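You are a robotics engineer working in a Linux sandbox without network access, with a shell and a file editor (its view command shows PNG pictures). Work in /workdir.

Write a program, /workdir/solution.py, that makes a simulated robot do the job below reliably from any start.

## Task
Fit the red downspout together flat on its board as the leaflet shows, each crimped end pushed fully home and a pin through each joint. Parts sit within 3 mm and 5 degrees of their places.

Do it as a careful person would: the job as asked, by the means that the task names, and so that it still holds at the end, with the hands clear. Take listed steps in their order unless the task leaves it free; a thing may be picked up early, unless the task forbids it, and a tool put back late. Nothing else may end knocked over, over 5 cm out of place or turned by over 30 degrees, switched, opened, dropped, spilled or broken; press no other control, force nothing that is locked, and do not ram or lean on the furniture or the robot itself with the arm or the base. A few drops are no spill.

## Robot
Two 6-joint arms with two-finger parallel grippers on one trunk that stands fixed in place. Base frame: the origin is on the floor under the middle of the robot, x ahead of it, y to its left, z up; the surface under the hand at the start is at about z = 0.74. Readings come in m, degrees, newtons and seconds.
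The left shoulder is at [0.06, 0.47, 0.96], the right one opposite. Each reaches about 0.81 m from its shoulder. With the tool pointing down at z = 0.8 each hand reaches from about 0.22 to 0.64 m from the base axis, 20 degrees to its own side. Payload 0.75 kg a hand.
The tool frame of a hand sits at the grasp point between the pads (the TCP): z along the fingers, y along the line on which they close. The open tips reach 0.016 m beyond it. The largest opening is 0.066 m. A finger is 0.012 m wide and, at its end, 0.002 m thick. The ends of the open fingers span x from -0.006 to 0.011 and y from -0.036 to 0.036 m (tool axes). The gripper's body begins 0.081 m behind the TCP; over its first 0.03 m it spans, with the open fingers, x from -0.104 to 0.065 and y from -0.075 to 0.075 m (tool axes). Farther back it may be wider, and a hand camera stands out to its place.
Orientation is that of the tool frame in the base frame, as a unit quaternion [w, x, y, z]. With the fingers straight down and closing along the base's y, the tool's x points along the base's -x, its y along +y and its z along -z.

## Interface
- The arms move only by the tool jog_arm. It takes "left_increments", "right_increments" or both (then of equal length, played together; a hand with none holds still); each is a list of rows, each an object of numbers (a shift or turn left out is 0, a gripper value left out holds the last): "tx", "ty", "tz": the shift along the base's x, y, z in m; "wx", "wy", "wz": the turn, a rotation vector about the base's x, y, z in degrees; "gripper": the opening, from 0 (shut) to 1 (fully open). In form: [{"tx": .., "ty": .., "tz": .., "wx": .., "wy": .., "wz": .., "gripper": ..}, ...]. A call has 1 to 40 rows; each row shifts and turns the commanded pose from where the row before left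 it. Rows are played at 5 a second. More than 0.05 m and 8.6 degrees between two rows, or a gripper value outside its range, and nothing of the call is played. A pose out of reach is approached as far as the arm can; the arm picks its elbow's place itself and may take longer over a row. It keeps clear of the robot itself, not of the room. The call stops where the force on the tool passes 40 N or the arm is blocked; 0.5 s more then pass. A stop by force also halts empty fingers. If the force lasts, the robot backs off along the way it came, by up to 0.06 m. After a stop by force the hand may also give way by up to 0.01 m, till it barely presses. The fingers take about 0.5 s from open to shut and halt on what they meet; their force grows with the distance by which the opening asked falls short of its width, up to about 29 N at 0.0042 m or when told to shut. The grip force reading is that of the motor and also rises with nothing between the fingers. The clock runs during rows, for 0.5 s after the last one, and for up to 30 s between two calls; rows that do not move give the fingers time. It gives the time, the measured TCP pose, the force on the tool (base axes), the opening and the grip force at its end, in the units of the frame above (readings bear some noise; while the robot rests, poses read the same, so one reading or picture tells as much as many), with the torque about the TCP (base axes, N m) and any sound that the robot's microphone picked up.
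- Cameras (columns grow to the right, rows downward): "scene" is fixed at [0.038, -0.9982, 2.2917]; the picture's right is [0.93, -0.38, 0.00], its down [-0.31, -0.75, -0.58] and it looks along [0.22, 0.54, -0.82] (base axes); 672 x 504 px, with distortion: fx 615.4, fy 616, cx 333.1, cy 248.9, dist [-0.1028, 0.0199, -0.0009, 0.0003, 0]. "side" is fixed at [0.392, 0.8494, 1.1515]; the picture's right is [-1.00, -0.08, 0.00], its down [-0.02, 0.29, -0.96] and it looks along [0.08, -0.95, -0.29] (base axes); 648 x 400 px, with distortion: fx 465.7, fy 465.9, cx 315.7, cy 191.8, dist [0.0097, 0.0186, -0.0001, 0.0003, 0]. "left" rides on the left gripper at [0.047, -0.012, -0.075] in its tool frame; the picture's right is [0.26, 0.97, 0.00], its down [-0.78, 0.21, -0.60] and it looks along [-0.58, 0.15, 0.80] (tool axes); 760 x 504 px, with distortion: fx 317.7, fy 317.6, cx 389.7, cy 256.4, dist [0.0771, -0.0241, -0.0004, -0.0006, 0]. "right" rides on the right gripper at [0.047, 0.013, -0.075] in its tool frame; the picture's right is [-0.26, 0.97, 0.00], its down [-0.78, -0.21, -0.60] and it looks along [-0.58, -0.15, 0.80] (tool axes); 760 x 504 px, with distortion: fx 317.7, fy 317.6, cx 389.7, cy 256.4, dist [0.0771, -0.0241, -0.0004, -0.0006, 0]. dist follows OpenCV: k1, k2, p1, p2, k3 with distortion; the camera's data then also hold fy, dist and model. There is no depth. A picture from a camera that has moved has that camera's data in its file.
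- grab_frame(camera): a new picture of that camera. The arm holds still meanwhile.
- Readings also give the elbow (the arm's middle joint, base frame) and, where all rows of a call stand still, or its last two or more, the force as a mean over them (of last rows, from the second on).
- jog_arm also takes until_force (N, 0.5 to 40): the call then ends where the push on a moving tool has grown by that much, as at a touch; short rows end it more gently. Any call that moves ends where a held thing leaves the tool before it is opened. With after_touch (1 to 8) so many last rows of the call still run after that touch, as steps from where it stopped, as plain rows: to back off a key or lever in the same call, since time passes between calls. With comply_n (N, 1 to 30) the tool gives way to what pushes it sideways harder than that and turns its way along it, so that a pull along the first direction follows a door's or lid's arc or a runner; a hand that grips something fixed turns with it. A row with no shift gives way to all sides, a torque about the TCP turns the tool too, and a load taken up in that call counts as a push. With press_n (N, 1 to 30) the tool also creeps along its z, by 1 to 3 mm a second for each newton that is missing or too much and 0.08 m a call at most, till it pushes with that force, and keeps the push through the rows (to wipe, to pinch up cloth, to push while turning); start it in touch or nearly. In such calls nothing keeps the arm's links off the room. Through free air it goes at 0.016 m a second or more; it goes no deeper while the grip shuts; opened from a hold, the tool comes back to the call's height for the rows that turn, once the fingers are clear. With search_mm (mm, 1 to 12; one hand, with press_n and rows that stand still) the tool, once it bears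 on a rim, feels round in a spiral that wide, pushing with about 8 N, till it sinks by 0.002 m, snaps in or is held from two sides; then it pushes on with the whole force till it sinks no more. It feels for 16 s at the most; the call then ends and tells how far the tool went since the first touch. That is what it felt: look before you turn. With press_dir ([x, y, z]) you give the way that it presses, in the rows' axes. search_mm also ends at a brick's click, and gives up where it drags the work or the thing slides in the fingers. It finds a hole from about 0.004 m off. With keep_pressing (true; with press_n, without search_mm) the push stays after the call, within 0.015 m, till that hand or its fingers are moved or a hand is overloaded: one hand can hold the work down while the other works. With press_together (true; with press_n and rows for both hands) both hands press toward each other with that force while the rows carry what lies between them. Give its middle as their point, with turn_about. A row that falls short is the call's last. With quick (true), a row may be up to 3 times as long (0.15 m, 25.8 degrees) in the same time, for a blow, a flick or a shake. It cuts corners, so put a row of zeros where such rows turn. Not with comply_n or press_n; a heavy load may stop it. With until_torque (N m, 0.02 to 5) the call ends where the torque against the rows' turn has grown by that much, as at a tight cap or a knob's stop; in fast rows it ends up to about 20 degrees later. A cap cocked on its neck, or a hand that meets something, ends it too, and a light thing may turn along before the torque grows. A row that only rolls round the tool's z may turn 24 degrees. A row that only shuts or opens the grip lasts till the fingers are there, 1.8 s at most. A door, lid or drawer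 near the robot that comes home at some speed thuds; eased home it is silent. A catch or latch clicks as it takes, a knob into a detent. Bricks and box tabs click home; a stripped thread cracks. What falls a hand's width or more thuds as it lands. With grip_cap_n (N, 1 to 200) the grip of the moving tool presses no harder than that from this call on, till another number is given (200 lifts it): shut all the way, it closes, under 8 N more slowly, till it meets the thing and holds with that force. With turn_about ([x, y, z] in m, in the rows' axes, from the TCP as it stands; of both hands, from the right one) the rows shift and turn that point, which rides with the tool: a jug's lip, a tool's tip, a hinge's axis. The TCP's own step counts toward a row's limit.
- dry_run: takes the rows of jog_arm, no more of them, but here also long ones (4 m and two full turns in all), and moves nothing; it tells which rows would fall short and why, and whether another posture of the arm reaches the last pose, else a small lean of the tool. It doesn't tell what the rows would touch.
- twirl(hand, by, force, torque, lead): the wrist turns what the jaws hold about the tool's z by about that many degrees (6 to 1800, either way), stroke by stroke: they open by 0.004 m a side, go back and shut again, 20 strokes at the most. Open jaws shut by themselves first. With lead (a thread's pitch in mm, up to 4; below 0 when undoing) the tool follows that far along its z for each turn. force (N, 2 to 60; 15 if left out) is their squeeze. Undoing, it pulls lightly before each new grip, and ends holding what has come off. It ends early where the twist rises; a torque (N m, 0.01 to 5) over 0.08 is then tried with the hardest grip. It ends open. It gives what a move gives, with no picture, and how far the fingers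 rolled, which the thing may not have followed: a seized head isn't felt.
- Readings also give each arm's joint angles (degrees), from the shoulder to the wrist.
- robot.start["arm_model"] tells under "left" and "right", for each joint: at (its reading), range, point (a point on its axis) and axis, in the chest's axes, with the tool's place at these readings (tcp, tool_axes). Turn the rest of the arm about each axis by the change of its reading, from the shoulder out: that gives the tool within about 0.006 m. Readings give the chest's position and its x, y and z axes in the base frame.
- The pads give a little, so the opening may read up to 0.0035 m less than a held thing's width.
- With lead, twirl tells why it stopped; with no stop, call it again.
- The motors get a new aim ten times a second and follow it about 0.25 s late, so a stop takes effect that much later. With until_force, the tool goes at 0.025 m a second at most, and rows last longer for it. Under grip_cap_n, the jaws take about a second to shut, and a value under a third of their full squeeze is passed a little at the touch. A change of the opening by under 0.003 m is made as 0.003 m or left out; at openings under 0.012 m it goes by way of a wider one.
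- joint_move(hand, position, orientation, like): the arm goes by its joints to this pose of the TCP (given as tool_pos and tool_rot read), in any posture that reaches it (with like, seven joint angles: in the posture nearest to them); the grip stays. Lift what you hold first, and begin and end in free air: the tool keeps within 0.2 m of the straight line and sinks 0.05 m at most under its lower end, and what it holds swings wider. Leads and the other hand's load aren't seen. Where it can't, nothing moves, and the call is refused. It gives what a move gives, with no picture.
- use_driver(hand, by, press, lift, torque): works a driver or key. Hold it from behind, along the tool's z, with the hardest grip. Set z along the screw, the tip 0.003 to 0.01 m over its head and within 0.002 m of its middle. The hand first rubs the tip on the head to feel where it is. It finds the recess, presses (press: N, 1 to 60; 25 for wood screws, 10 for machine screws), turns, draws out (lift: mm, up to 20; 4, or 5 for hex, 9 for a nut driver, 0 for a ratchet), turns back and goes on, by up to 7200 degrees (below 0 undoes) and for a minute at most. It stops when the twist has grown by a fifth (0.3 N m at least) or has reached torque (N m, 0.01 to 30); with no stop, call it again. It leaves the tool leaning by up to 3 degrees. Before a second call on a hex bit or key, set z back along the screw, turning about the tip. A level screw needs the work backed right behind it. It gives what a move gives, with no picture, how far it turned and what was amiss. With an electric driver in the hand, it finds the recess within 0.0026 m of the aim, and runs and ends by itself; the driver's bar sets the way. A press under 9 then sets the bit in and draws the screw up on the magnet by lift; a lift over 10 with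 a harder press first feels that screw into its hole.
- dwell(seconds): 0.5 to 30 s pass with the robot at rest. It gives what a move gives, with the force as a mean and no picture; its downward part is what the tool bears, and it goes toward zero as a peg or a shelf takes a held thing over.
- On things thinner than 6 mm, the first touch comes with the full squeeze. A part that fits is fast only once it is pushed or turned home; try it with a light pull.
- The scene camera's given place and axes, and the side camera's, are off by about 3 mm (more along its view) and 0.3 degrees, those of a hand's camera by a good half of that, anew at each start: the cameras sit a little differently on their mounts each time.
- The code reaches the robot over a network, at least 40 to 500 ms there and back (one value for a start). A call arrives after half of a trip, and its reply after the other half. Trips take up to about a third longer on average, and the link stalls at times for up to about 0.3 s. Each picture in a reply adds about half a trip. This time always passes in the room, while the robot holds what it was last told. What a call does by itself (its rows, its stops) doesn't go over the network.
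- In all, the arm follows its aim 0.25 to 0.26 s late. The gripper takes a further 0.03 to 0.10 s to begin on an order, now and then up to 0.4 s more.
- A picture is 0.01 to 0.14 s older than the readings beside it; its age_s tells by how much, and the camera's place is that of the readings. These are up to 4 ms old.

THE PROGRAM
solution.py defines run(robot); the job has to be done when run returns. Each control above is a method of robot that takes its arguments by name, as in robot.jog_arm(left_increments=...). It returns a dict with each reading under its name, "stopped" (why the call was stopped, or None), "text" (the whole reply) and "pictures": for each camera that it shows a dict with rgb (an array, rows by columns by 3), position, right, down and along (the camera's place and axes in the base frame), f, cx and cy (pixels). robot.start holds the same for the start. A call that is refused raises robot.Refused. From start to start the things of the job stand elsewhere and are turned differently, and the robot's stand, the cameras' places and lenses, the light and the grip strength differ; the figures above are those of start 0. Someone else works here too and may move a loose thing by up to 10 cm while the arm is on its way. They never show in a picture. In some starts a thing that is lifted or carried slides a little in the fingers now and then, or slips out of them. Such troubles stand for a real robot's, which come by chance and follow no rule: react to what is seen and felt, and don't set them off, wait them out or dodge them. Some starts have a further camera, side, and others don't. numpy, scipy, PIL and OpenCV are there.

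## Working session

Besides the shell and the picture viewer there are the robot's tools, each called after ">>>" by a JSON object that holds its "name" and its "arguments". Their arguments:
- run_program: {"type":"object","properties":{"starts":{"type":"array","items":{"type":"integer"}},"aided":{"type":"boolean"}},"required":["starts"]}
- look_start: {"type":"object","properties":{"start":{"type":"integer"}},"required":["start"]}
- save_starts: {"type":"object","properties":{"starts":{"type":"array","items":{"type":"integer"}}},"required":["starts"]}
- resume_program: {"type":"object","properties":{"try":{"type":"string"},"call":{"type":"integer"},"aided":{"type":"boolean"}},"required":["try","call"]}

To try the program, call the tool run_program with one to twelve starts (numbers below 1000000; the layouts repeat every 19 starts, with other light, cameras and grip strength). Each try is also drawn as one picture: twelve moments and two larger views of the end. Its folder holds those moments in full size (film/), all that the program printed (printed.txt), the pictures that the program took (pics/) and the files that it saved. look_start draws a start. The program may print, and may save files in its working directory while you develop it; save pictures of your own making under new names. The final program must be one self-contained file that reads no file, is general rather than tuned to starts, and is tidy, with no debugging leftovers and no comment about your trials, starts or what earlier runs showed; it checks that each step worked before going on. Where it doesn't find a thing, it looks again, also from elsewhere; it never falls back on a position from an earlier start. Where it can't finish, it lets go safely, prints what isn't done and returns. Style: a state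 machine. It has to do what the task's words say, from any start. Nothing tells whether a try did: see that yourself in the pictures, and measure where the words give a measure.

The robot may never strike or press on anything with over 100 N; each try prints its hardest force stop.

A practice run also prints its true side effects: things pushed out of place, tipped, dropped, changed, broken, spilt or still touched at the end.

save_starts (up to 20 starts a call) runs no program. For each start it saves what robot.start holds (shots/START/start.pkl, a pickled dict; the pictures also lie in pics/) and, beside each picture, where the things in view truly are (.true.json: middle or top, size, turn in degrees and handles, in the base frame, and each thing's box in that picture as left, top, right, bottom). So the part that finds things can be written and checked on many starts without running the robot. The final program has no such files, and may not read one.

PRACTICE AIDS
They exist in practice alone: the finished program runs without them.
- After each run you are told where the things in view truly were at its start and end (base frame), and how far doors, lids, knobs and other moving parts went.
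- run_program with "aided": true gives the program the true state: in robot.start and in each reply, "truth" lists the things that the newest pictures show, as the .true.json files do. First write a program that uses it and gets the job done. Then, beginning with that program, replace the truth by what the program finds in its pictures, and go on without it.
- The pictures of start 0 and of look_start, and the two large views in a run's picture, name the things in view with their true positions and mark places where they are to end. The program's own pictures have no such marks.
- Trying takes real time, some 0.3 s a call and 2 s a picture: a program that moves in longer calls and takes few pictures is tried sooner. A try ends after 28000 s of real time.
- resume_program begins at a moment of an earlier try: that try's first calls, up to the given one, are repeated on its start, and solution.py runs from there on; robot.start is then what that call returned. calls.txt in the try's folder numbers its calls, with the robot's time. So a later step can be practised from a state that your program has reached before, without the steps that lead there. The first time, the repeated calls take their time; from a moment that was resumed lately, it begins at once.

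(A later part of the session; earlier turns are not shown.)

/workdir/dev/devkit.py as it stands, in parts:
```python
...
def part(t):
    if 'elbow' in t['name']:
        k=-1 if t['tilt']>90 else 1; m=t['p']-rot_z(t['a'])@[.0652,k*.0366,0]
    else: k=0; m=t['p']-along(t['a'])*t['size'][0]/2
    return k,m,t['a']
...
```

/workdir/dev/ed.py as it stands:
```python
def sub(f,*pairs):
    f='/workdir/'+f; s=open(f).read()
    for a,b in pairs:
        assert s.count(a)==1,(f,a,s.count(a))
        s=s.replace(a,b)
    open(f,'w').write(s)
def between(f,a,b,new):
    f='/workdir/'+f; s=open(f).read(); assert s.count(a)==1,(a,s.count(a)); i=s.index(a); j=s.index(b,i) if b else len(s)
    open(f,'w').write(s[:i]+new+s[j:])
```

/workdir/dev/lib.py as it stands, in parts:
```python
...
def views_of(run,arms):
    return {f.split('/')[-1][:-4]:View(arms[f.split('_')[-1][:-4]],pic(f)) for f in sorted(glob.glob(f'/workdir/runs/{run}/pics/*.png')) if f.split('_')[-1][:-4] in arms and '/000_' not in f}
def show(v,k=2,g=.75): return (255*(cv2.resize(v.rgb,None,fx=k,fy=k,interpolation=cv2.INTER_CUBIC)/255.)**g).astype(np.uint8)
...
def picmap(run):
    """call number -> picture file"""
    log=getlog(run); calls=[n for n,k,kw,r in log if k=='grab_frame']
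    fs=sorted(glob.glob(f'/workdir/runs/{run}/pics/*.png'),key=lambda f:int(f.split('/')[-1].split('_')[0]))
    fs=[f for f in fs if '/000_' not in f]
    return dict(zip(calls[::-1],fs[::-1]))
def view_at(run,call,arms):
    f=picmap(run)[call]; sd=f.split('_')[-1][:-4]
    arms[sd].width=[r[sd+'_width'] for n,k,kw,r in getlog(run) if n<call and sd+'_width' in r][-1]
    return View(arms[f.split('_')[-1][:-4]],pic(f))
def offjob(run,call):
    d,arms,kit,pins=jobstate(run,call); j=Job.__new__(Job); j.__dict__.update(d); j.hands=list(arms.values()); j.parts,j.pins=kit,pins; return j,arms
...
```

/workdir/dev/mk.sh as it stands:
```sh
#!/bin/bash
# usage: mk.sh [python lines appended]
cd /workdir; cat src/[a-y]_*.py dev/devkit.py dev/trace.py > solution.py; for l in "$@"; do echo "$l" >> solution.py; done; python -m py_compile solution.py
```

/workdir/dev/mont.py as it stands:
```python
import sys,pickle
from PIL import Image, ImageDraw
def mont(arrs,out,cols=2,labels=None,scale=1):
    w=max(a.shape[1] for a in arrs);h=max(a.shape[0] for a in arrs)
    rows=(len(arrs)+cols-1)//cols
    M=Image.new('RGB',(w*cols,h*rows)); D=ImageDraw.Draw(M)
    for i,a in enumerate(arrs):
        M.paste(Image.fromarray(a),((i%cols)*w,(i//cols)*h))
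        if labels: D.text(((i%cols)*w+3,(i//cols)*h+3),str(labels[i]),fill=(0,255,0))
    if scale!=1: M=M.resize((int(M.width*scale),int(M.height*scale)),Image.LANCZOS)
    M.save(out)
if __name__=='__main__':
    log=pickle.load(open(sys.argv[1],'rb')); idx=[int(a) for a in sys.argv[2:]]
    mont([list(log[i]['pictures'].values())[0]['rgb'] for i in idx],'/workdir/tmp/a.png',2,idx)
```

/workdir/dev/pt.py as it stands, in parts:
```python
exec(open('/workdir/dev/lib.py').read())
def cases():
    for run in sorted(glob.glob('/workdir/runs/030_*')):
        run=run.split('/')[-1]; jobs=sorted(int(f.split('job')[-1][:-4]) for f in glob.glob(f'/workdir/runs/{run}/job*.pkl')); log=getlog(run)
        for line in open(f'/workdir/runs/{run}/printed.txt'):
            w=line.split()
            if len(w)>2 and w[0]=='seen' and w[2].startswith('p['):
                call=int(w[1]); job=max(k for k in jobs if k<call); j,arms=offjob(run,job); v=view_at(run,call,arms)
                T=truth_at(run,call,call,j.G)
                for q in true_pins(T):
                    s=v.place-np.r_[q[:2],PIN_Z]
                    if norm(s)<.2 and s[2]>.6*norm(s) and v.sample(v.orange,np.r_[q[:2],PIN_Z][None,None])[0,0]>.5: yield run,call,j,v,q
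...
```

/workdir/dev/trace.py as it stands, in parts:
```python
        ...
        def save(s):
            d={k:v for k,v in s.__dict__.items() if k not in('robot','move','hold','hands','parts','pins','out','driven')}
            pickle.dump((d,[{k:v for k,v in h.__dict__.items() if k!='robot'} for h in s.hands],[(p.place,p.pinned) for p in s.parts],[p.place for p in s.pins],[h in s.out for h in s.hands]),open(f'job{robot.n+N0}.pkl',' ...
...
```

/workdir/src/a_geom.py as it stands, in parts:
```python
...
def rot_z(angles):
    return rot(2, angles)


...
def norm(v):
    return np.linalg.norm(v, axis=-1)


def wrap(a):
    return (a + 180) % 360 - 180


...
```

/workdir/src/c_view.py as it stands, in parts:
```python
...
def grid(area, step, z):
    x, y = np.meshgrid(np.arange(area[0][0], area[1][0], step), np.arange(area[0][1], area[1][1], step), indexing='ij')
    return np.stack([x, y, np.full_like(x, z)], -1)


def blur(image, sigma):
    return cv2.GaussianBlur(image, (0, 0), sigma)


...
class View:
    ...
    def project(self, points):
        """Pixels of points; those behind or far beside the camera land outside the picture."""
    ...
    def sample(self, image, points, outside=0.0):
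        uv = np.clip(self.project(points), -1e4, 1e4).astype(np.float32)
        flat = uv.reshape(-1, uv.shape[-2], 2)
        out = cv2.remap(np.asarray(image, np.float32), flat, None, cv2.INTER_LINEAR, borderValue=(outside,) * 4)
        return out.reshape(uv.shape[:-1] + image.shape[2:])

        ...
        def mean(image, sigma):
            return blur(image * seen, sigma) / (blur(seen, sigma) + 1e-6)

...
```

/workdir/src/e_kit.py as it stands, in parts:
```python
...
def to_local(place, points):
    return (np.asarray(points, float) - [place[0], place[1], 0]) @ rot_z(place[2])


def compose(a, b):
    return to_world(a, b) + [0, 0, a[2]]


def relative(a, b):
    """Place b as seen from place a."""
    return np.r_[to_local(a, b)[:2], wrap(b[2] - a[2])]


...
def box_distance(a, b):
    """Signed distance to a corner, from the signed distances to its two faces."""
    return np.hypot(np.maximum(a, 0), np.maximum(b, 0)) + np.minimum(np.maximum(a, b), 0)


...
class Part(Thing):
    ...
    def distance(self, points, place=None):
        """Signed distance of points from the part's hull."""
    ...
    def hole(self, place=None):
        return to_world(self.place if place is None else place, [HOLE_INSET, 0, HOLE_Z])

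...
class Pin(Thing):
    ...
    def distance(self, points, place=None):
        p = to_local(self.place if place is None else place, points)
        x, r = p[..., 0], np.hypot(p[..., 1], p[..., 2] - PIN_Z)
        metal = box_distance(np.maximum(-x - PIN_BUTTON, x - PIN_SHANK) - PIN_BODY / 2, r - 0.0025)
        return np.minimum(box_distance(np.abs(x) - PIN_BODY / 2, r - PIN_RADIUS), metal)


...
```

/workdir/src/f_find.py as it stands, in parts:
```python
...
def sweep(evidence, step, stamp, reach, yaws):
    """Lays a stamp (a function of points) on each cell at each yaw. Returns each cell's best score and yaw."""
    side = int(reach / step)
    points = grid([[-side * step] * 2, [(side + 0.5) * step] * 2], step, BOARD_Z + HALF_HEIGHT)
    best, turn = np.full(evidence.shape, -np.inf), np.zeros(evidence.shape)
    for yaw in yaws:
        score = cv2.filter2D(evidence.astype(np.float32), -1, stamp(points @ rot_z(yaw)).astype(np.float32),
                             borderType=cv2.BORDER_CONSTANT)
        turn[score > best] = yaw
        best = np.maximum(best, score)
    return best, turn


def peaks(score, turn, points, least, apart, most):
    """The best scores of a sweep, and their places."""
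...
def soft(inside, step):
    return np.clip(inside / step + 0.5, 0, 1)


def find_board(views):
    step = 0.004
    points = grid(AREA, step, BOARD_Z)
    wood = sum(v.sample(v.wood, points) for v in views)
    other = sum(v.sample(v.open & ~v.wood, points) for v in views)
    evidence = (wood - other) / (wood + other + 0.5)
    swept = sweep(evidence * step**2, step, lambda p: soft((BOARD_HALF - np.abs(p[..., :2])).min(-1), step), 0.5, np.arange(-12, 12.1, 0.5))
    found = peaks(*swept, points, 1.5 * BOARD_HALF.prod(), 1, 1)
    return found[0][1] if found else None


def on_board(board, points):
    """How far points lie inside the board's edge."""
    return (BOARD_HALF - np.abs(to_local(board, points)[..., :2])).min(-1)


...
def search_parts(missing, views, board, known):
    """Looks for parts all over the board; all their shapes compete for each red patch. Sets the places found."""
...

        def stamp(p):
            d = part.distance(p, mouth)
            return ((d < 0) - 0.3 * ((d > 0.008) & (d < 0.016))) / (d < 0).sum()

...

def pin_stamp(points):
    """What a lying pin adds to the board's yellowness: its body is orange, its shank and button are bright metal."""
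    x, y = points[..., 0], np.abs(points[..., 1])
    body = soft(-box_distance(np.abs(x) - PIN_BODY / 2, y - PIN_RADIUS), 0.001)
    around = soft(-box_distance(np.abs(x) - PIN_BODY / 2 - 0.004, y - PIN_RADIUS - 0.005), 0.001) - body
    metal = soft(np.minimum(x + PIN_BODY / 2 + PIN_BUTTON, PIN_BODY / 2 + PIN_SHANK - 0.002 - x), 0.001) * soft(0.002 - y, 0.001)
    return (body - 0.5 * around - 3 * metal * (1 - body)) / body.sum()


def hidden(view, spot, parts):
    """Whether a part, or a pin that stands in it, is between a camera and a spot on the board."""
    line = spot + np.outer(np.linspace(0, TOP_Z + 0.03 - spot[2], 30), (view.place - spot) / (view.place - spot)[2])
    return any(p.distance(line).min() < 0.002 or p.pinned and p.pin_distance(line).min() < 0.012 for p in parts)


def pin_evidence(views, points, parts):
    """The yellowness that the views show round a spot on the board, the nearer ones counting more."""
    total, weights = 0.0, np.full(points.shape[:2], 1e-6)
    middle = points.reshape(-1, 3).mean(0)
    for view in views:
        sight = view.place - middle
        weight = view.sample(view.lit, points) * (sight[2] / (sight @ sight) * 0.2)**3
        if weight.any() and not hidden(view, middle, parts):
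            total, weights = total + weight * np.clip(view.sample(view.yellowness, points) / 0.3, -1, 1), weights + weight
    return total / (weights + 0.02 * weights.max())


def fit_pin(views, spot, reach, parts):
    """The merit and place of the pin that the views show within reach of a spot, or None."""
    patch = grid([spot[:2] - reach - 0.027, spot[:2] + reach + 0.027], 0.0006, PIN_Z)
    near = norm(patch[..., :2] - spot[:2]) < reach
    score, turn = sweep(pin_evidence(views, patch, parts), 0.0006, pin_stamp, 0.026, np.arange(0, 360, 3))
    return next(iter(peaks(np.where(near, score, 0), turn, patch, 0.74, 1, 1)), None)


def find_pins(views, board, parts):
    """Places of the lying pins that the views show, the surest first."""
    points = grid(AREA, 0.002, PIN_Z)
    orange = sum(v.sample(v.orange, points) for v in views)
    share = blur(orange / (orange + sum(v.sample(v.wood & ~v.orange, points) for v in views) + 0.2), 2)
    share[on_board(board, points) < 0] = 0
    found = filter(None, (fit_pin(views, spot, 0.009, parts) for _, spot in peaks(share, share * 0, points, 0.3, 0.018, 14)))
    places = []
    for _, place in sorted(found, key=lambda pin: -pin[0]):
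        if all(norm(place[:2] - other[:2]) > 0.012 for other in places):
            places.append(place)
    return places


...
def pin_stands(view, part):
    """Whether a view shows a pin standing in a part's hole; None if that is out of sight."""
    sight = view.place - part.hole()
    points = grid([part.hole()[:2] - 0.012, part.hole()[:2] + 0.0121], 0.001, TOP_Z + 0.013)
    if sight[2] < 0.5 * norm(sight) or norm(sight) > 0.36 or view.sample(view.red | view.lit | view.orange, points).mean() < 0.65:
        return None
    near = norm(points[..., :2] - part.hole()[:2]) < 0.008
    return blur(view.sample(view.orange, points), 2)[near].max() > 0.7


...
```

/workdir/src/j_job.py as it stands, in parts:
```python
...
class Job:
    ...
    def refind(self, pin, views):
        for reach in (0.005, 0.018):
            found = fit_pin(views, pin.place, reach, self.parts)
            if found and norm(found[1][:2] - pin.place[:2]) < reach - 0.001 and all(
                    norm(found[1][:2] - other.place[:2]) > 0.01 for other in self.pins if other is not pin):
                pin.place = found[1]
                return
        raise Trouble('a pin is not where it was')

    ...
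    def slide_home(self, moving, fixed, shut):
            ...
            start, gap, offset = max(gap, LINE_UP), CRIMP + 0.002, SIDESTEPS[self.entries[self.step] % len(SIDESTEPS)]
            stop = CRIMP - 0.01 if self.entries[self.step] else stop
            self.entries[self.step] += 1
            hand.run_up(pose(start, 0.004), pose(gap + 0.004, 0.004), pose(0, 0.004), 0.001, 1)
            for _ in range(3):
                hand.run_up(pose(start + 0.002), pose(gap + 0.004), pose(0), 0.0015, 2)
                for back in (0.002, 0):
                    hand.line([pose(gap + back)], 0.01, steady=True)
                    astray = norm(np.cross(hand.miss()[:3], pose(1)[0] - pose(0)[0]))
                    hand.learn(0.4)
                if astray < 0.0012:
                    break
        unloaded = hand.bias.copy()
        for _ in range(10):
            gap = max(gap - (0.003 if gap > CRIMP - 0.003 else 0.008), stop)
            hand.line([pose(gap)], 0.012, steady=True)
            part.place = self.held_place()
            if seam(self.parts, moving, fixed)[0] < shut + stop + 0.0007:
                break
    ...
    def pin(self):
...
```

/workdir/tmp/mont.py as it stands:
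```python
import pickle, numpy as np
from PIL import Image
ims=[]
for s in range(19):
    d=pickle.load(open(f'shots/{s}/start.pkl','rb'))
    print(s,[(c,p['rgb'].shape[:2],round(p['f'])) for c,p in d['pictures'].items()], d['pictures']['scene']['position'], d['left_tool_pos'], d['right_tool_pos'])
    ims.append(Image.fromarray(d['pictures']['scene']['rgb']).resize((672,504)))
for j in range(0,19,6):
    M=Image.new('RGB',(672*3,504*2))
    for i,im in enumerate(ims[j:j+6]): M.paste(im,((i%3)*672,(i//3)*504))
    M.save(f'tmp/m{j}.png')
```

View /workdir/tmp/a.png

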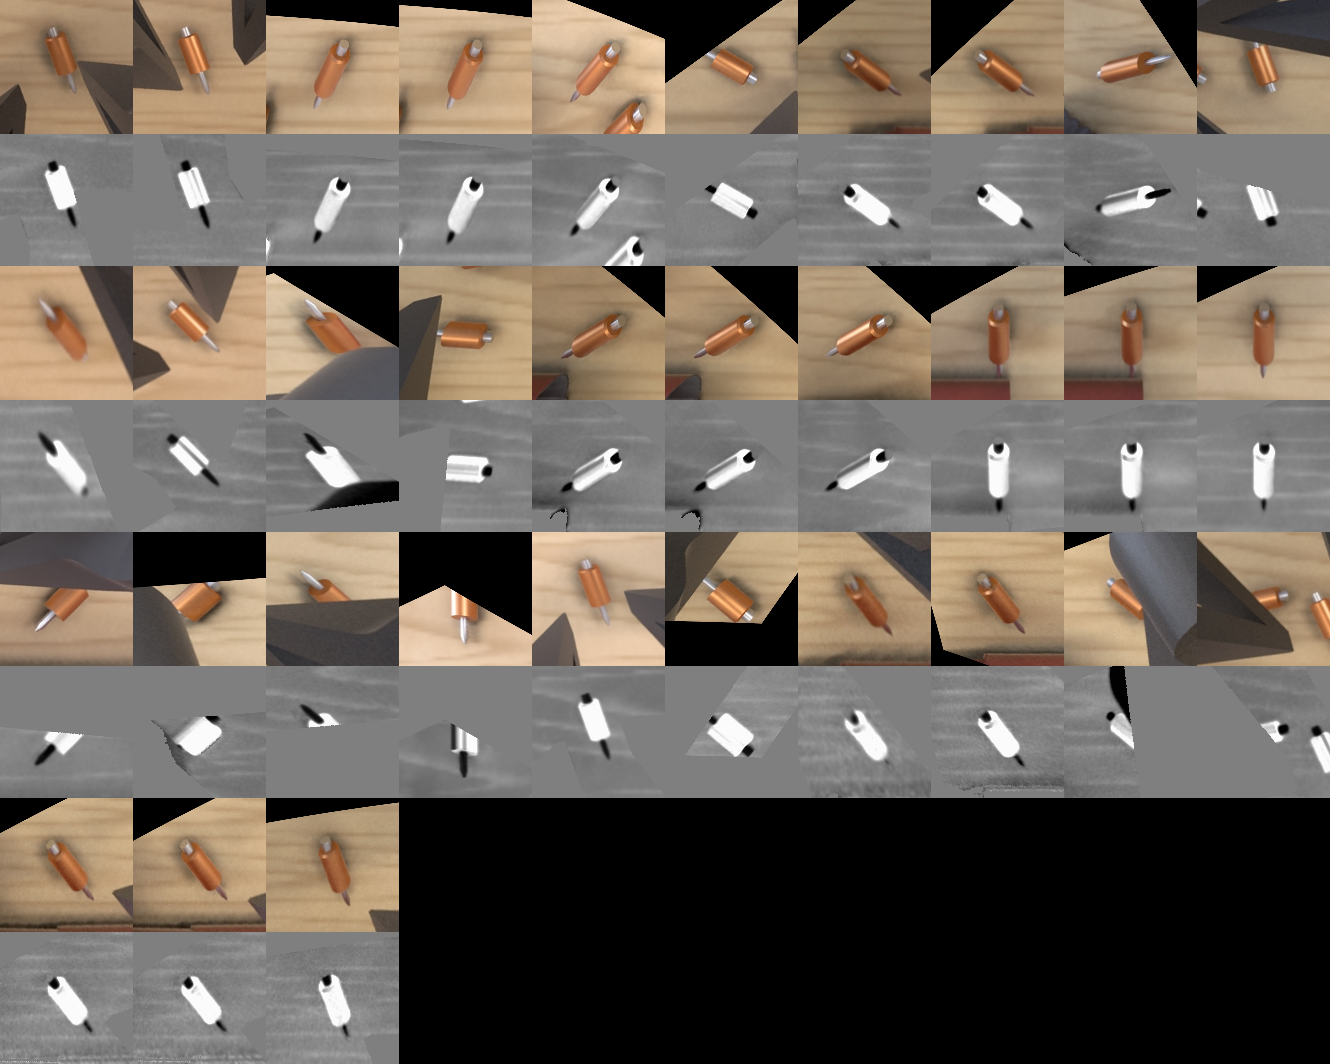

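```bash
cd /workdir; python - <<'E'
import sys; sys.path.insert(0,'dev')
from ed import *
sub('src/f_find.py',
('"""Lays a stamp (a function of points) on each cell','"""Lays a stamp (a function of points and its place) on each cell'),
("stamp(points @ rot_z(yaw)).astype(np.float32),","stamp(points, np.array([0, 0, yaw])).astype(np.float32),"),
("lambda p: soft((BOARD_HALF - np.abs(p[..., :2])).min(-1), step), 0.5,","lambda p, place: soft(on_board(place, p), step), 0.5,"),
("""        def stamp(p):
            d = part.distance(p, mouth)
""","""        def stamp(p, place):
            d = part.distance(p, compose(place, mouth))
"""))
between('src/f_find.py',"def pin_stamp(","def hidden(",'''def pin_stamp(points, place, sight):
    """What a lying pin adds to the board's yellowness, seen along a line: its body is orange, its shank and button are metal."""
    heights = np.linspace(-0.9, 0.9, 7) * PIN_RADIUS
    x, y, _ = np.moveaxis(to_local(place, points), -1, 0)
    dx, dy, _ = np.outer(heights / sight[2], sight @ rot_z(place[2])).T
    inside = -box_distance(np.abs(x[..., None] + dx) - PIN_BODY / 2, np.hypot(y[..., None] + dy, heights) - PIN_RADIUS)
    body, around, over = (soft(d, 0.001) for d in (inside.max(-1), inside.max(-1) + 0.0045, inside[..., 3:].max(-1)))
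    line = soft(np.minimum(0.002 - np.abs(y), PIN_BODY / 2 + PIN_SHANK - 0.001 - np.abs(x)), 0.001)
    metal = line * soft(x + PIN_BODY / 2 + PIN_BUTTON, 0.001) * (1 - over)
    bare = line * (x < -PIN_BODY / 2 - PIN_BUTTON - 0.002) * (1 - around)
    return ((1.5 * body - 0.5 * around) * (1 - metal) - 3 * metal + 2 * bare) / body.sum()


''')
between('src/f_find.py',"def pin_evidence(","def find_pins(",'''def fit_pin(views, guess, reach, parts, trust=0.0):
    """The merit and place of the pin that the best of the views show within reach of a guess, or None.
    Trust is how much the guess's direction is favoured."""
    step, spot = 0.0007, np.r_[guess[:2], PIN_Z]
    patch = grid([spot[:2] - reach - 0.027, spot[:2] + reach + 0.027], step, PIN_Z)
    near, shown = norm(patch - spot) < reach, []
    for view in views:
        sight = view.place - spot
        weight = view.sample(view.lit, patch) * (sight[2] / (sight @ sight))**3
        if weight[near].any() and not hidden(view, spot, parts):
            shown.append((weight[near].mean(), sight, weight, np.clip(view.sample(view.yellowness, patch) / 0.3, -1, 1)))
    if not shown:
        return None
    shares, sights, weights, yellowness = map(np.array, zip(*sorted(shown, key=lambda s: -s[0])[:3]))
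    evidence = (weights * yellowness).sum(0) / (weights.sum(0) + 0.02 * weights.max())

    def stamp(points, place):
        favour = 1 + trust * np.cos(np.radians(place[2] - guess[2]))
        return favour * np.average([pin_stamp(points, place, sight) for sight in sights], 0, shares)

    score, turn = sweep(evidence, step, stamp, 0.026, np.arange(0, 360, 3))
    return next(iter(peaks(np.where(near, score, 0), turn, patch, 0.74, 1, 1)), None)


''')
sub('src/j_job.py',("fit_pin(views, pin.place, reach, self.parts)","fit_pin(views, pin.place, reach, self.parts, 0.04)"))
E
cat > dev/pt3.py <<'E'
exec(open('/workdir/dev/pt.py').read().split("if __name__")[0])
out=[]
for run,call,j,v,q in cases():
    t0=time.time(); f=fit_pin([v],q,.013,j.parts); t=time.time()-t0
    if f is None: print(run,call,'none'); continue
    e=relative(q,f[1])*[1e3,1e3,1]; g=fit_pin([v],f[1]+[0,0,180],.008,j.parts,.15); h=fit_pin([v],f[1]+[0,0,180],.008,j.parts,.07)
    fl=[x is not None and abs(wrap(x[1][2]-f[1][2]))>90 for x in (g,h)]
    if abs(e[2])>5 or abs(e[0])>3 or f[0]<.95 or any(fl): print(run,call,round(f[0],2),e.round(1),fl)
    else: out.append([f[0],*e,t])
out=np.array(out); print(len(out),np.percentile(out,[0,5,50,95,100],axis=0).round(2))
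E
python dev/pt3.py
```

```text
030_start109 51 1.22 [ 0.6 -0.5  1.8] [np.True_, np.False_]
030_start109 62 1.27 [ 0.7 -0.5 -1.2] [np.True_, np.False_]
030_start109 67 1.4 [ 0.  -0.1 -1.2] [np.True_, np.False_]
030_start109 374 1.43 [ 0.6 -0.6 -0.2] [np.True_, np.False_]
030_start109 403 1.44 [ 0.2 -0.8  0.8] [np.True_, np.False_]
030_start109 448 1.4 [ 0.1 -1.3  1.8] [np.True_, np.False_]
030_start109 509 1.21 [-2.  -0.3  0.8] [np.True_, np.False_]
030_start109 509 1.12 [-0.2 -1.3 -0.2] [np.True_, np.False_]
030_start109 522 1.2 [-0.8  1.2  0.8] [np.True_, np.False_]
030_start109 526 1.44 [-0.1  1.3  0.8] [np.True_, np.False_]
030_start109 526 0.95 [-0.2 -1.3 -0.2] [np.False_, np.False_]
030_start109 573 1.32 [ 0.5 -1.4 -0.2] [np.True_, np.False_]
030_start109 585 1.27 [   8.6    0.7 -179.2] [np.True_, np.False_]
030_start109 588 1.35 [   8.6    0.7 -179.2] [np.True_, np.False_]
030_start110 52 1.12 [ 1.2  0.5 -2. ] [np.True_, np.False_]
030_start110 65 0.87 [2.8 0.4 1. ] [np.True_, np.False_]
030_start110 67 0.87 [2.8 0.4 1. ] [np.True_, np.False_]
030_start110 79 0.78 [2.5 0.1 1. ] [np.True_, np.True_]
030_start111 76 1.31 [ 0.8 -0.2  1.6] [np.True_, np.False_]
030_start111 76 1.19 [  0.1  -0.  179.6] [np.True_, np.True_]
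030_start111 80 1.04 [ 3.2 -1.   0.6] [np.True_, np.True_]
030_start111 82 1.08 [ 2.7 -1.4  0.6] [np.True_, np.True_]
030_start111 96 0.9 [-0.8  0.3  0.6] [np.True_, np.False_]
030_start111 326 1.38 [-0.8 -0.  -1.4] [np.True_, np.False_]
030_start111 358 0.91 [   0.4    0.7 -178.4] [np.True_, np.True_]
030_start111 358 1.41 [ 0.1 -0.  -0.4] [np.True_, np.False_]
030_start111 433 0.82 [-0.   0.1 -0.4] [False, np.False_]
030_start111 433 1.37 [ 0.9  0.5 -0.4] [np.True_, np.False_]
030_start111 464 1.15 [-0.   0.1 -0.4] [np.True_, np.False_]
030_start111 477 1.13 [ 2.7 -0.1 -0.4] [np.True_, np.True_]
030_start111 480 1.37 [ 2.  -0.8 -0.4] [np.True_, np.False_]
030_start112 51 1.21 [-0.1 -1.   1.1] [np.True_, np.False_]
030_start112 64 1.12 [-0.4 -0.7  1.1] [np.True_, np.False_]
030_start112 77 1.14 [0.8 0.  0.1] [np.True_, np.False_]
030_start112 77 1.29 [ 1.3 -0.1  0.1] [np.True_, np.False_]
030_start112 77 0.95 [0.1 0.  0.1] [np.True_, np.False_]
030_start112 323 1.28 [0.6 0.6 0.1] [np.True_, np.False_]
030_start112 323 0.92 [ 0.2 -1.   3.1] [np.True_, np.False_]
030_start112 323 1.09 [1.4 0.1 1.1] [np.True_, np.False_]
030_start112 354 1.23 [-0.4  0.5  0.1] [np.True_, np.False_]
030_start112 354 1.35 [ 0.3 -1.   1.1] [np.True_, np.False_]
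030_start112 525 1.19 [  10.     0.  -179.9] [np.True_, np.False_]
030_start112 571 1.19 [-0.4  0.4 -0.9] [np.True_, np.False_]
030_start112 571 1.15 [  0.1   0.  177.1] [np.True_, np.True_]
030_start112 583 1.16 [0.5 0.3 1.1] [np.True_, np.False_]
030_start112 588 1.24 [ 0.5  0.3 -1.9] [np.True_, np.False_]
030_start112 635 1.21 [-0.4  0.5  0.1] [np.True_, np.False_]
030_start112 648 1.14 [ 0.6 -0.   1.1] [np.True_, np.False_]
030_start112 652 1.26 [ 1.3 -0.1  1.1] [np.True_, np.False_]
030_start113 51 1.19 [1.4 0.7 1.6] [np.True_, np.False_]
030_start113 51 0.83 [ 2.6 -0.   1.6] [np.True_, np.True_]
030_start113 63 1.21 [-0.2 -0.6 -1.4] [np.True_, np.False_]
030_start113 63 0.85 [ 0.7  0.7 -1.4] [np.True_, np.True_]
030_start113 65 0.86 [ 2.3  0.9 -1.4] [np.True_, np.False_]
030_start113 67 0.88 [ 2.   0.3 -1.4] [np.True_, np.False_]
030_start113 78 0.78 [1.9 0.4 0.6] [np.True_, np.True_]
030_start114 51 1.12 [-0.6 -0.2  0.1] [np.True_, np.False_]
030_start114 64 1.17 [ 0.1 -0.   1.1] [np.True_, np.False_]
030_start114 68 1.22 [0.  0.1 0.1] [np.True_, np.False_]
030_start114 70 1.25 [0.  0.1 0.1] [np.True_, np.False_]
030_start114 83 1.26 [ 1.  -0.1  0.1] [np.True_, np.False_]
030_start114 83 1.11 [ 1.9  0.6 -0.9] [np.True_, np.False_]
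030_start114 119 1.18 [-0.9 -0.5 -0.9] [np.True_, np.False_]
030_start114 121 1.01 [ 2.   0.6 -0.9] [np.True_, np.False_]
030_start114 123 0.97 [ 2.   0.6 -0.9] [np.True_, np.False_]
030_start114 136 0.88 [ 2.  -0.1  1.1] [np.True_, np.True_]
030_start114 402 0.76 [ 1.  -0.1  0.1] [False, False]
030_start114 432 1.3 [-0.1  0.1 -0.9] [np.True_, np.False_]
030_start114 458 1.3 [-0.2  0.6  1.1] [np.True_, np.False_]
030_start114 508 0.96 [ 2.  -0.1  0.1] [np.True_, np.False_]
030_start114 508 1.31 [ 0.6 -0.8  1.1] [np.True_, np.False_]
030_start114 590 1.06 [ 0.  -0.1  0.1] [np.True_, np.False_]
030_start114 603 0.94 [-0.1 -0.1 -0.9] [np.False_, np.False_]
030_start115 51 0.98 [1.9 1.  9.8] [np.True_, np.True_]
030_start115 62 1.26 [1.4 0.1 0.8] [np.True_, np.False_]
030_start115 62 none
030_start115 65 1.28 [ 0.7  0.5 -0.2] [np.True_, np.False_]
030_start115 65 1.04 [ 2.4  0.5 -2.2] [np.True_, np.True_]
030_start115 67 1.29 [ 0.7  0.5 -0.2] [np.True_, np.False_]
030_start115 409 1.41 [-0.1 -0.1  0.8] [np.True_, np.False_]
030_start115 409 1.18 [ 0.1 -1.1  0.8] [np.True_, np.False_]
030_start115 596 1.12 [ 1.5 -1.4 -1.2] [np.True_, np.False_]
030_start115 601 1.2 [ 0.4 -0.5 -1.2] [np.True_, np.False_]
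030_start116 63 1.19 [ 2.  -0.1 -0.7] [np.True_, np.False_]
030_start116 82 1.1 [-0.8  0.2  2.3] [np.True_, np.False_]
030_start116 82 none
030_start116 84 1.1 [-0.8  0.2  2.3] [np.True_, np.False_]
030_start116 97 1.18 [   8.3    0.1 -178.7] [np.True_, np.False_]
030_start117 65 1.19 [ 1.2 -0.6 -0. ] [np.True_, np.False_]
030_start117 278 1.34 [ 2.3  0.5 -0. ] [np.True_, np.False_]
030_start117 306 1.3 [ 2.1  0.6 -2. ] [np.True_, np.False_]
030_start117 318 1.27 [ 2.  -0.8  1. ] [np.True_, np.False_]
030_start117 322 1.27 [ 2.  -0.8  1. ] [np.True_, np.False_]
030_start117 354 1.31 [-0.5 -0.6 -1. ] [np.True_, np.False_]
030_start117 365 1.06 [-0.2  1.5  1. ] [np.True_, np.True_]
030_start117 365 1.18 [ 0.6  0.1 -2. ] [np.True_, np.False_]
030_start117 371 1.09 [ 2.2 -0.1 -2. ] [np.True_, np.False_]
030_start117 400 1.26 [ 1.2 -1.8 -0. ] [np.True_, np.False_]
030_start117 413 1.23 [ 1.9 -0.5 -2. ] [np.True_, np.False_]
030_start117 418 1.16 [ 2.1  0.5 -2. ] [np.True_, np.False_]
030_start117 418 1.15 [-0.2  1.5  1. ] [np.True_, np.False_]
030_start117 495 1.34 [ 1.1 -1.2 -0. ] [np.True_, np.False_]
030_start117 499 1.29 [ 2.4 -0.7 -0. ] [np.True_, np.False_]
030_start118 51 0.81 [ 2.4 -0.2  1.2] [np.True_, np.True_]
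030_start118 62 1.02 [ 0.8  0.1 -1.8] [np.True_, np.False_]
030_start118 301 1.33 [ 0.6 -0.5  0.2] [np.True_, np.False_]
030_start118 301 1.01 [ 1.4 -0.3  1.2] [np.True_, np.False_]
030_start118 301 none
030_start118 337 none
030_start118 337 1.31 [ 0.5 -0.3 -0.8] [np.True_, np.False_]
030_start118 368 1.14 [ 1.6  0.3 -0.8] [np.True_, np.False_]
030_start118 380 1.03 [1.5 0.2 0.2] [np.True_, np.False_]
030_start118 383 1.28 [ 1.1  0.7 -2.8] [np.True_, np.False_]
030_start118 414 1.2 [ 0.8 -0.1  0.2] [np.True_, np.False_]
030_start118 416 1.21 [ 1.8 -0.2  0.2] [np.True_, np.False_]
030_start118 428 1.28 [ 1.3 -0.1  0.2] [np.True_, np.False_]
030_start118 431 1.32 [ 1.3 -0.8  0.2] [np.True_, np.False_]
030_start118 474 1.18 [0.8 0.1 1.2] [np.True_, np.False_]
030_start118 476 1.01 [ 1.4 -0.3  1.2] [np.True_, np.True_]
030_start118 478 1.15 [ 1.4 -0.3  1.2] [np.True_, np.False_]
030_start118 480 1.03 [1.8 0.2 1.2] [np.True_, np.True_]
030_start118 492 0.96 [1.7 0.8 0.2] [np.True_, np.True_]
030_start118 494 1.12 [1.7 0.8 0.2] [np.True_, np.False_]
030_start118 497 1.3 [ 0.5 -0.3  0.2] [np.True_, np.False_]
30 [[ 1.03 -1.51 -0.98 -2.02  0.3 ]
 [ 1.09 -1.21 -0.3  -1.73  0.31]
 [ 1.24  0.75  0.31 -0.09  0.32]
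 [ 1.44  2.48  1.24  0.92  0.34]
 [ 1.51  2.97  1.52  1.62  0.34]]
```

```bash
cd /workdir; python - <<'E'
import sys; sys.path.insert(0,'dev')
from ed import *
sub('src/f_find.py',("turn, patch, 0.74, 1, 1)), None)","turn, patch, 0.6 if trust else 0.74, 1, 1)), None)"))
E
cat > dev/st.py <<'E'
exec(open('/workdir/dev/lib.py').read())
ims=[]; vals=[]
for run in sorted(glob.glob('/workdir/runs/'+sys.argv[1]+'_*')):
    run=run.split('/')[-1]; jobs=sorted(int(f.split('job')[-1][:-4]) for f in glob.glob(f'/workdir/runs/{run}/job*.pkl'))
    for call in sorted(picmap(run)):
        if call<=jobs[0] or 'scene' in picmap(run)[call]: continue
        job=max(k for k in jobs if k<call); nxt=[k for k in jobs if k==call]
        j,arms=offjob(run,(nxt or [job])[0])
        if not any(p.pinned for p in j.parts): continue
        v=view_at(run,call,arms)
        for i,p in enumerate(j.parts):
            if i==0: continue
            s=pin_stands(v,p); vals.append((p.pinned,s))
            if s is not None and bool(s)!=p.pinned or nxt and p.pinned and s is None and not offjob(run,job)[0].parts[i].pinned:
                u=v.project(p.hole()+UP*.013); im=cv2.getRectSubPix(v.rgb,(160,160),tuple(map(float,np.clip(u,0,[759,503])))); im=(255*(im/255)**.75).astype(np.uint8); cv2.circle(im,(80,80),2,(0,255,255)); cv2.putText(im,f'{len(ims)} {p.pinned:d} {s}',(2,12),0,.45,(255,255,255)); ims.append(im); print(len(ims)-1,run,call,i,p.pinned,s,u.round())
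print(collections.Counter((a,None if b is None else bool(b)) for a,b in vals))
ims+=[ims[0]*0]*(-len(ims)%8)
Image.fromarray(np.concatenate([np.concatenate(ims[i:i+8],1) for i in range(0,len(ims),8)])).save('/workdir/tmp/a.png')
E
python dev/st.py 030
```

```text
0 030_start109 632 1 True False [210. 126.]
1 030_start114 631 1 True False [511.  72.]
2 030_start114 633 1 True False [513.  94.]
3 030_start114 684 1 True False [505.  97.]
4 030_start115 555 1 True None [423.  79.]
5 030_start118 357 3 True None [429.  87.]
Counter({(True, None): 936, (False, None): 482, (False, False): 266, (True, True): 232, (True, False): 4})
```

View /workdir/tmp/a.png

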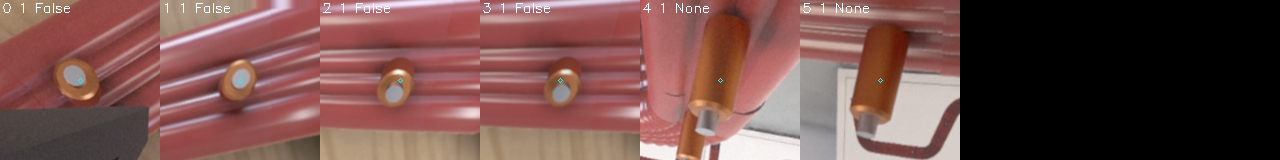

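```bash
cd /workdir; cat > dev/st2.py <<'E'
exec(open('/workdir/dev/lib.py').read())
vals={True:[],False:[]}
for run in sorted(glob.glob('/workdir/runs/030_*')):
    run=run.split('/')[-1]; jobs=sorted(int(f.split('job')[-1][:-4]) for f in glob.glob(f'/workdir/runs/{run}/job*.pkl'))
    for call in sorted(picmap(run)):
        if call<=jobs[0] or 'scene' in picmap(run)[call]: continue
        job=max(k for k in jobs if k<call); nxt=[k for k in jobs if k==call]
        j,arms=offjob(run,(nxt or [job])[0])
        if not any(p.pinned for p in j.parts): continue
        view=view_at(run,call,arms)
        for part in j.parts[1:]:
            sight = view.place - part.hole()
            points = grid([part.hole()[:2] - 0.014, part.hole()[:2] + 0.0141], 0.001, TOP_Z + 0.013)
            if sight[2] < 0.35 * norm(sight) or norm(sight) > 0.36 or view.sample(view.red | view.lit | view.orange, points).mean() < 0.65: continue
            near = norm(points[..., :2] - part.hole()[:2]) < 0.008
            vals[part.pinned].append([blur(view.sample(view.orange, points), s)[near].max() for s in (2,3,4)]+[sight[2]/norm(sight)])
for k,v in vals.items():
    v=np.array(v); v=v[np.argsort(v[:,1]*(1 if k else -1))]; print(k,len(v)); print(v[:8].round(2))
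E
python dev/st2.py
```

```text
True 265
[[0.66 0.47 0.37 0.97]
 [0.68 0.5  0.4  0.97]
 [0.7  0.51 0.39 0.99]
 [0.72 0.53 0.41 0.98]
 [0.68 0.53 0.43 0.99]
 [0.72 0.53 0.41 0.99]
 [0.72 0.53 0.43 0.98]
 [0.74 0.55 0.44 0.97]]
False 279
[[0.03 0.11 0.18 0.5 ]
 [0.   0.   0.   0.47]
 [0.   0.   0.   0.97]
 [0.   0.   0.   0.93]
 [0.   0.   0.   0.91]
 [0.   0.   0.   0.59]
 [0.   0.   0.   0.53]
 [0.   0.   0.   0.96]]
```

```bash
cd /workdir; python - <<'E'
import sys; sys.path.insert(0,'dev')
from ed import *
sub('src/f_find.py',("""    points = grid([part.hole()[:2] - 0.012, part.hole()[:2] + 0.0121], 0.001, TOP_Z + 0.013)
    if sight[2] < 0.5 * norm""","""    points = grid([part.hole()[:2] - 0.014, part.hole()[:2] + 0.0141], 0.001, TOP_Z + 0.013)
    if sight[2] < 0.35 * norm"""),("blur(view.sample(view.orange, points), 2)[near].max() > 0.7","blur(view.sample(view.orange, points), 3)[near].max() > 0.3"))
sub('src/j_job.py',("astray = norm(np.cross","off = norm(np.cross"),("if astray < 0.0012","if off < 0.0012"))
E
cat > dev/t5.py <<'E'
exec(open('/workdir/dev/lib.py').read())
run='030_start112'; j,arms=offjob(run,48); V=[view_at(run,c,arms) for c in sorted(picmap(run)) if 3<c<=48 ]
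print(len(V)); t=time.time(); print(find_board(V),j.board,time.time()-t); old=[p.place for p in j.parts]; op=[p.place for p in j.pins]
for p in j.parts: p.place=None
search_parts(j.parts,V,j.board,[]); print([p.place for p in j.parts],old,time.time()-t); print(find_pins(V,j.board,j.parts),op,time.time()-t)
E
sed -i 's/if n<call and sd/if (n<call or n==1) and sd/' dev/lib.py; python dev/t5.py; bash dev/mk.sh "STOP_AT=4"
```

```text
22
[0.448 0.004 1.   ] [0.448 0.004 1.   ] 0.3631441593170166
[array([ 0.2815,  0.2626, 37.4374]), array([ 0.3607, -0.1644, 48.1936]), array([  0.4709,   0.3993, 345.9547]), array([  0.5819,   0.0661, 270.8195]), array([  0.5884,  -0.2884, 271.0102]), array([ 0.2786, -0.3501, 69.8293])] [array([ 0.2816,  0.2627, 37.5209]), array([ 0.3606, -0.1645, 48.0119]), array([  0.4708,   0.3993, 345.9565]), array([  0.5819,   0.0661, 270.8527]), array([  0.5885,  -0.2885, 270.9359]), array([ 0.2787, -0.35  , 69.9587])] 7.167854070663452
[array([ 0.3303,  0.109 , 45.    ]), array([ 0.449,  0.161, 45.   ]), array([  0.477 ,   0.0857, 219.    ]), array([  0.5097,  -0.051 , 213.    ]), array([  0.3198,   0.1856, 333.    ])] [array([ 0.3302,  0.1088, 45.    ]), array([  0.51  ,  -0.0512, 213.    ]), array([  0.4774,   0.086 , 219.    ]), array([ 0.4496,  0.1616, 45.    ]), array([  0.3198,   0.185 , 333.    ])] 11.572949171066284
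```

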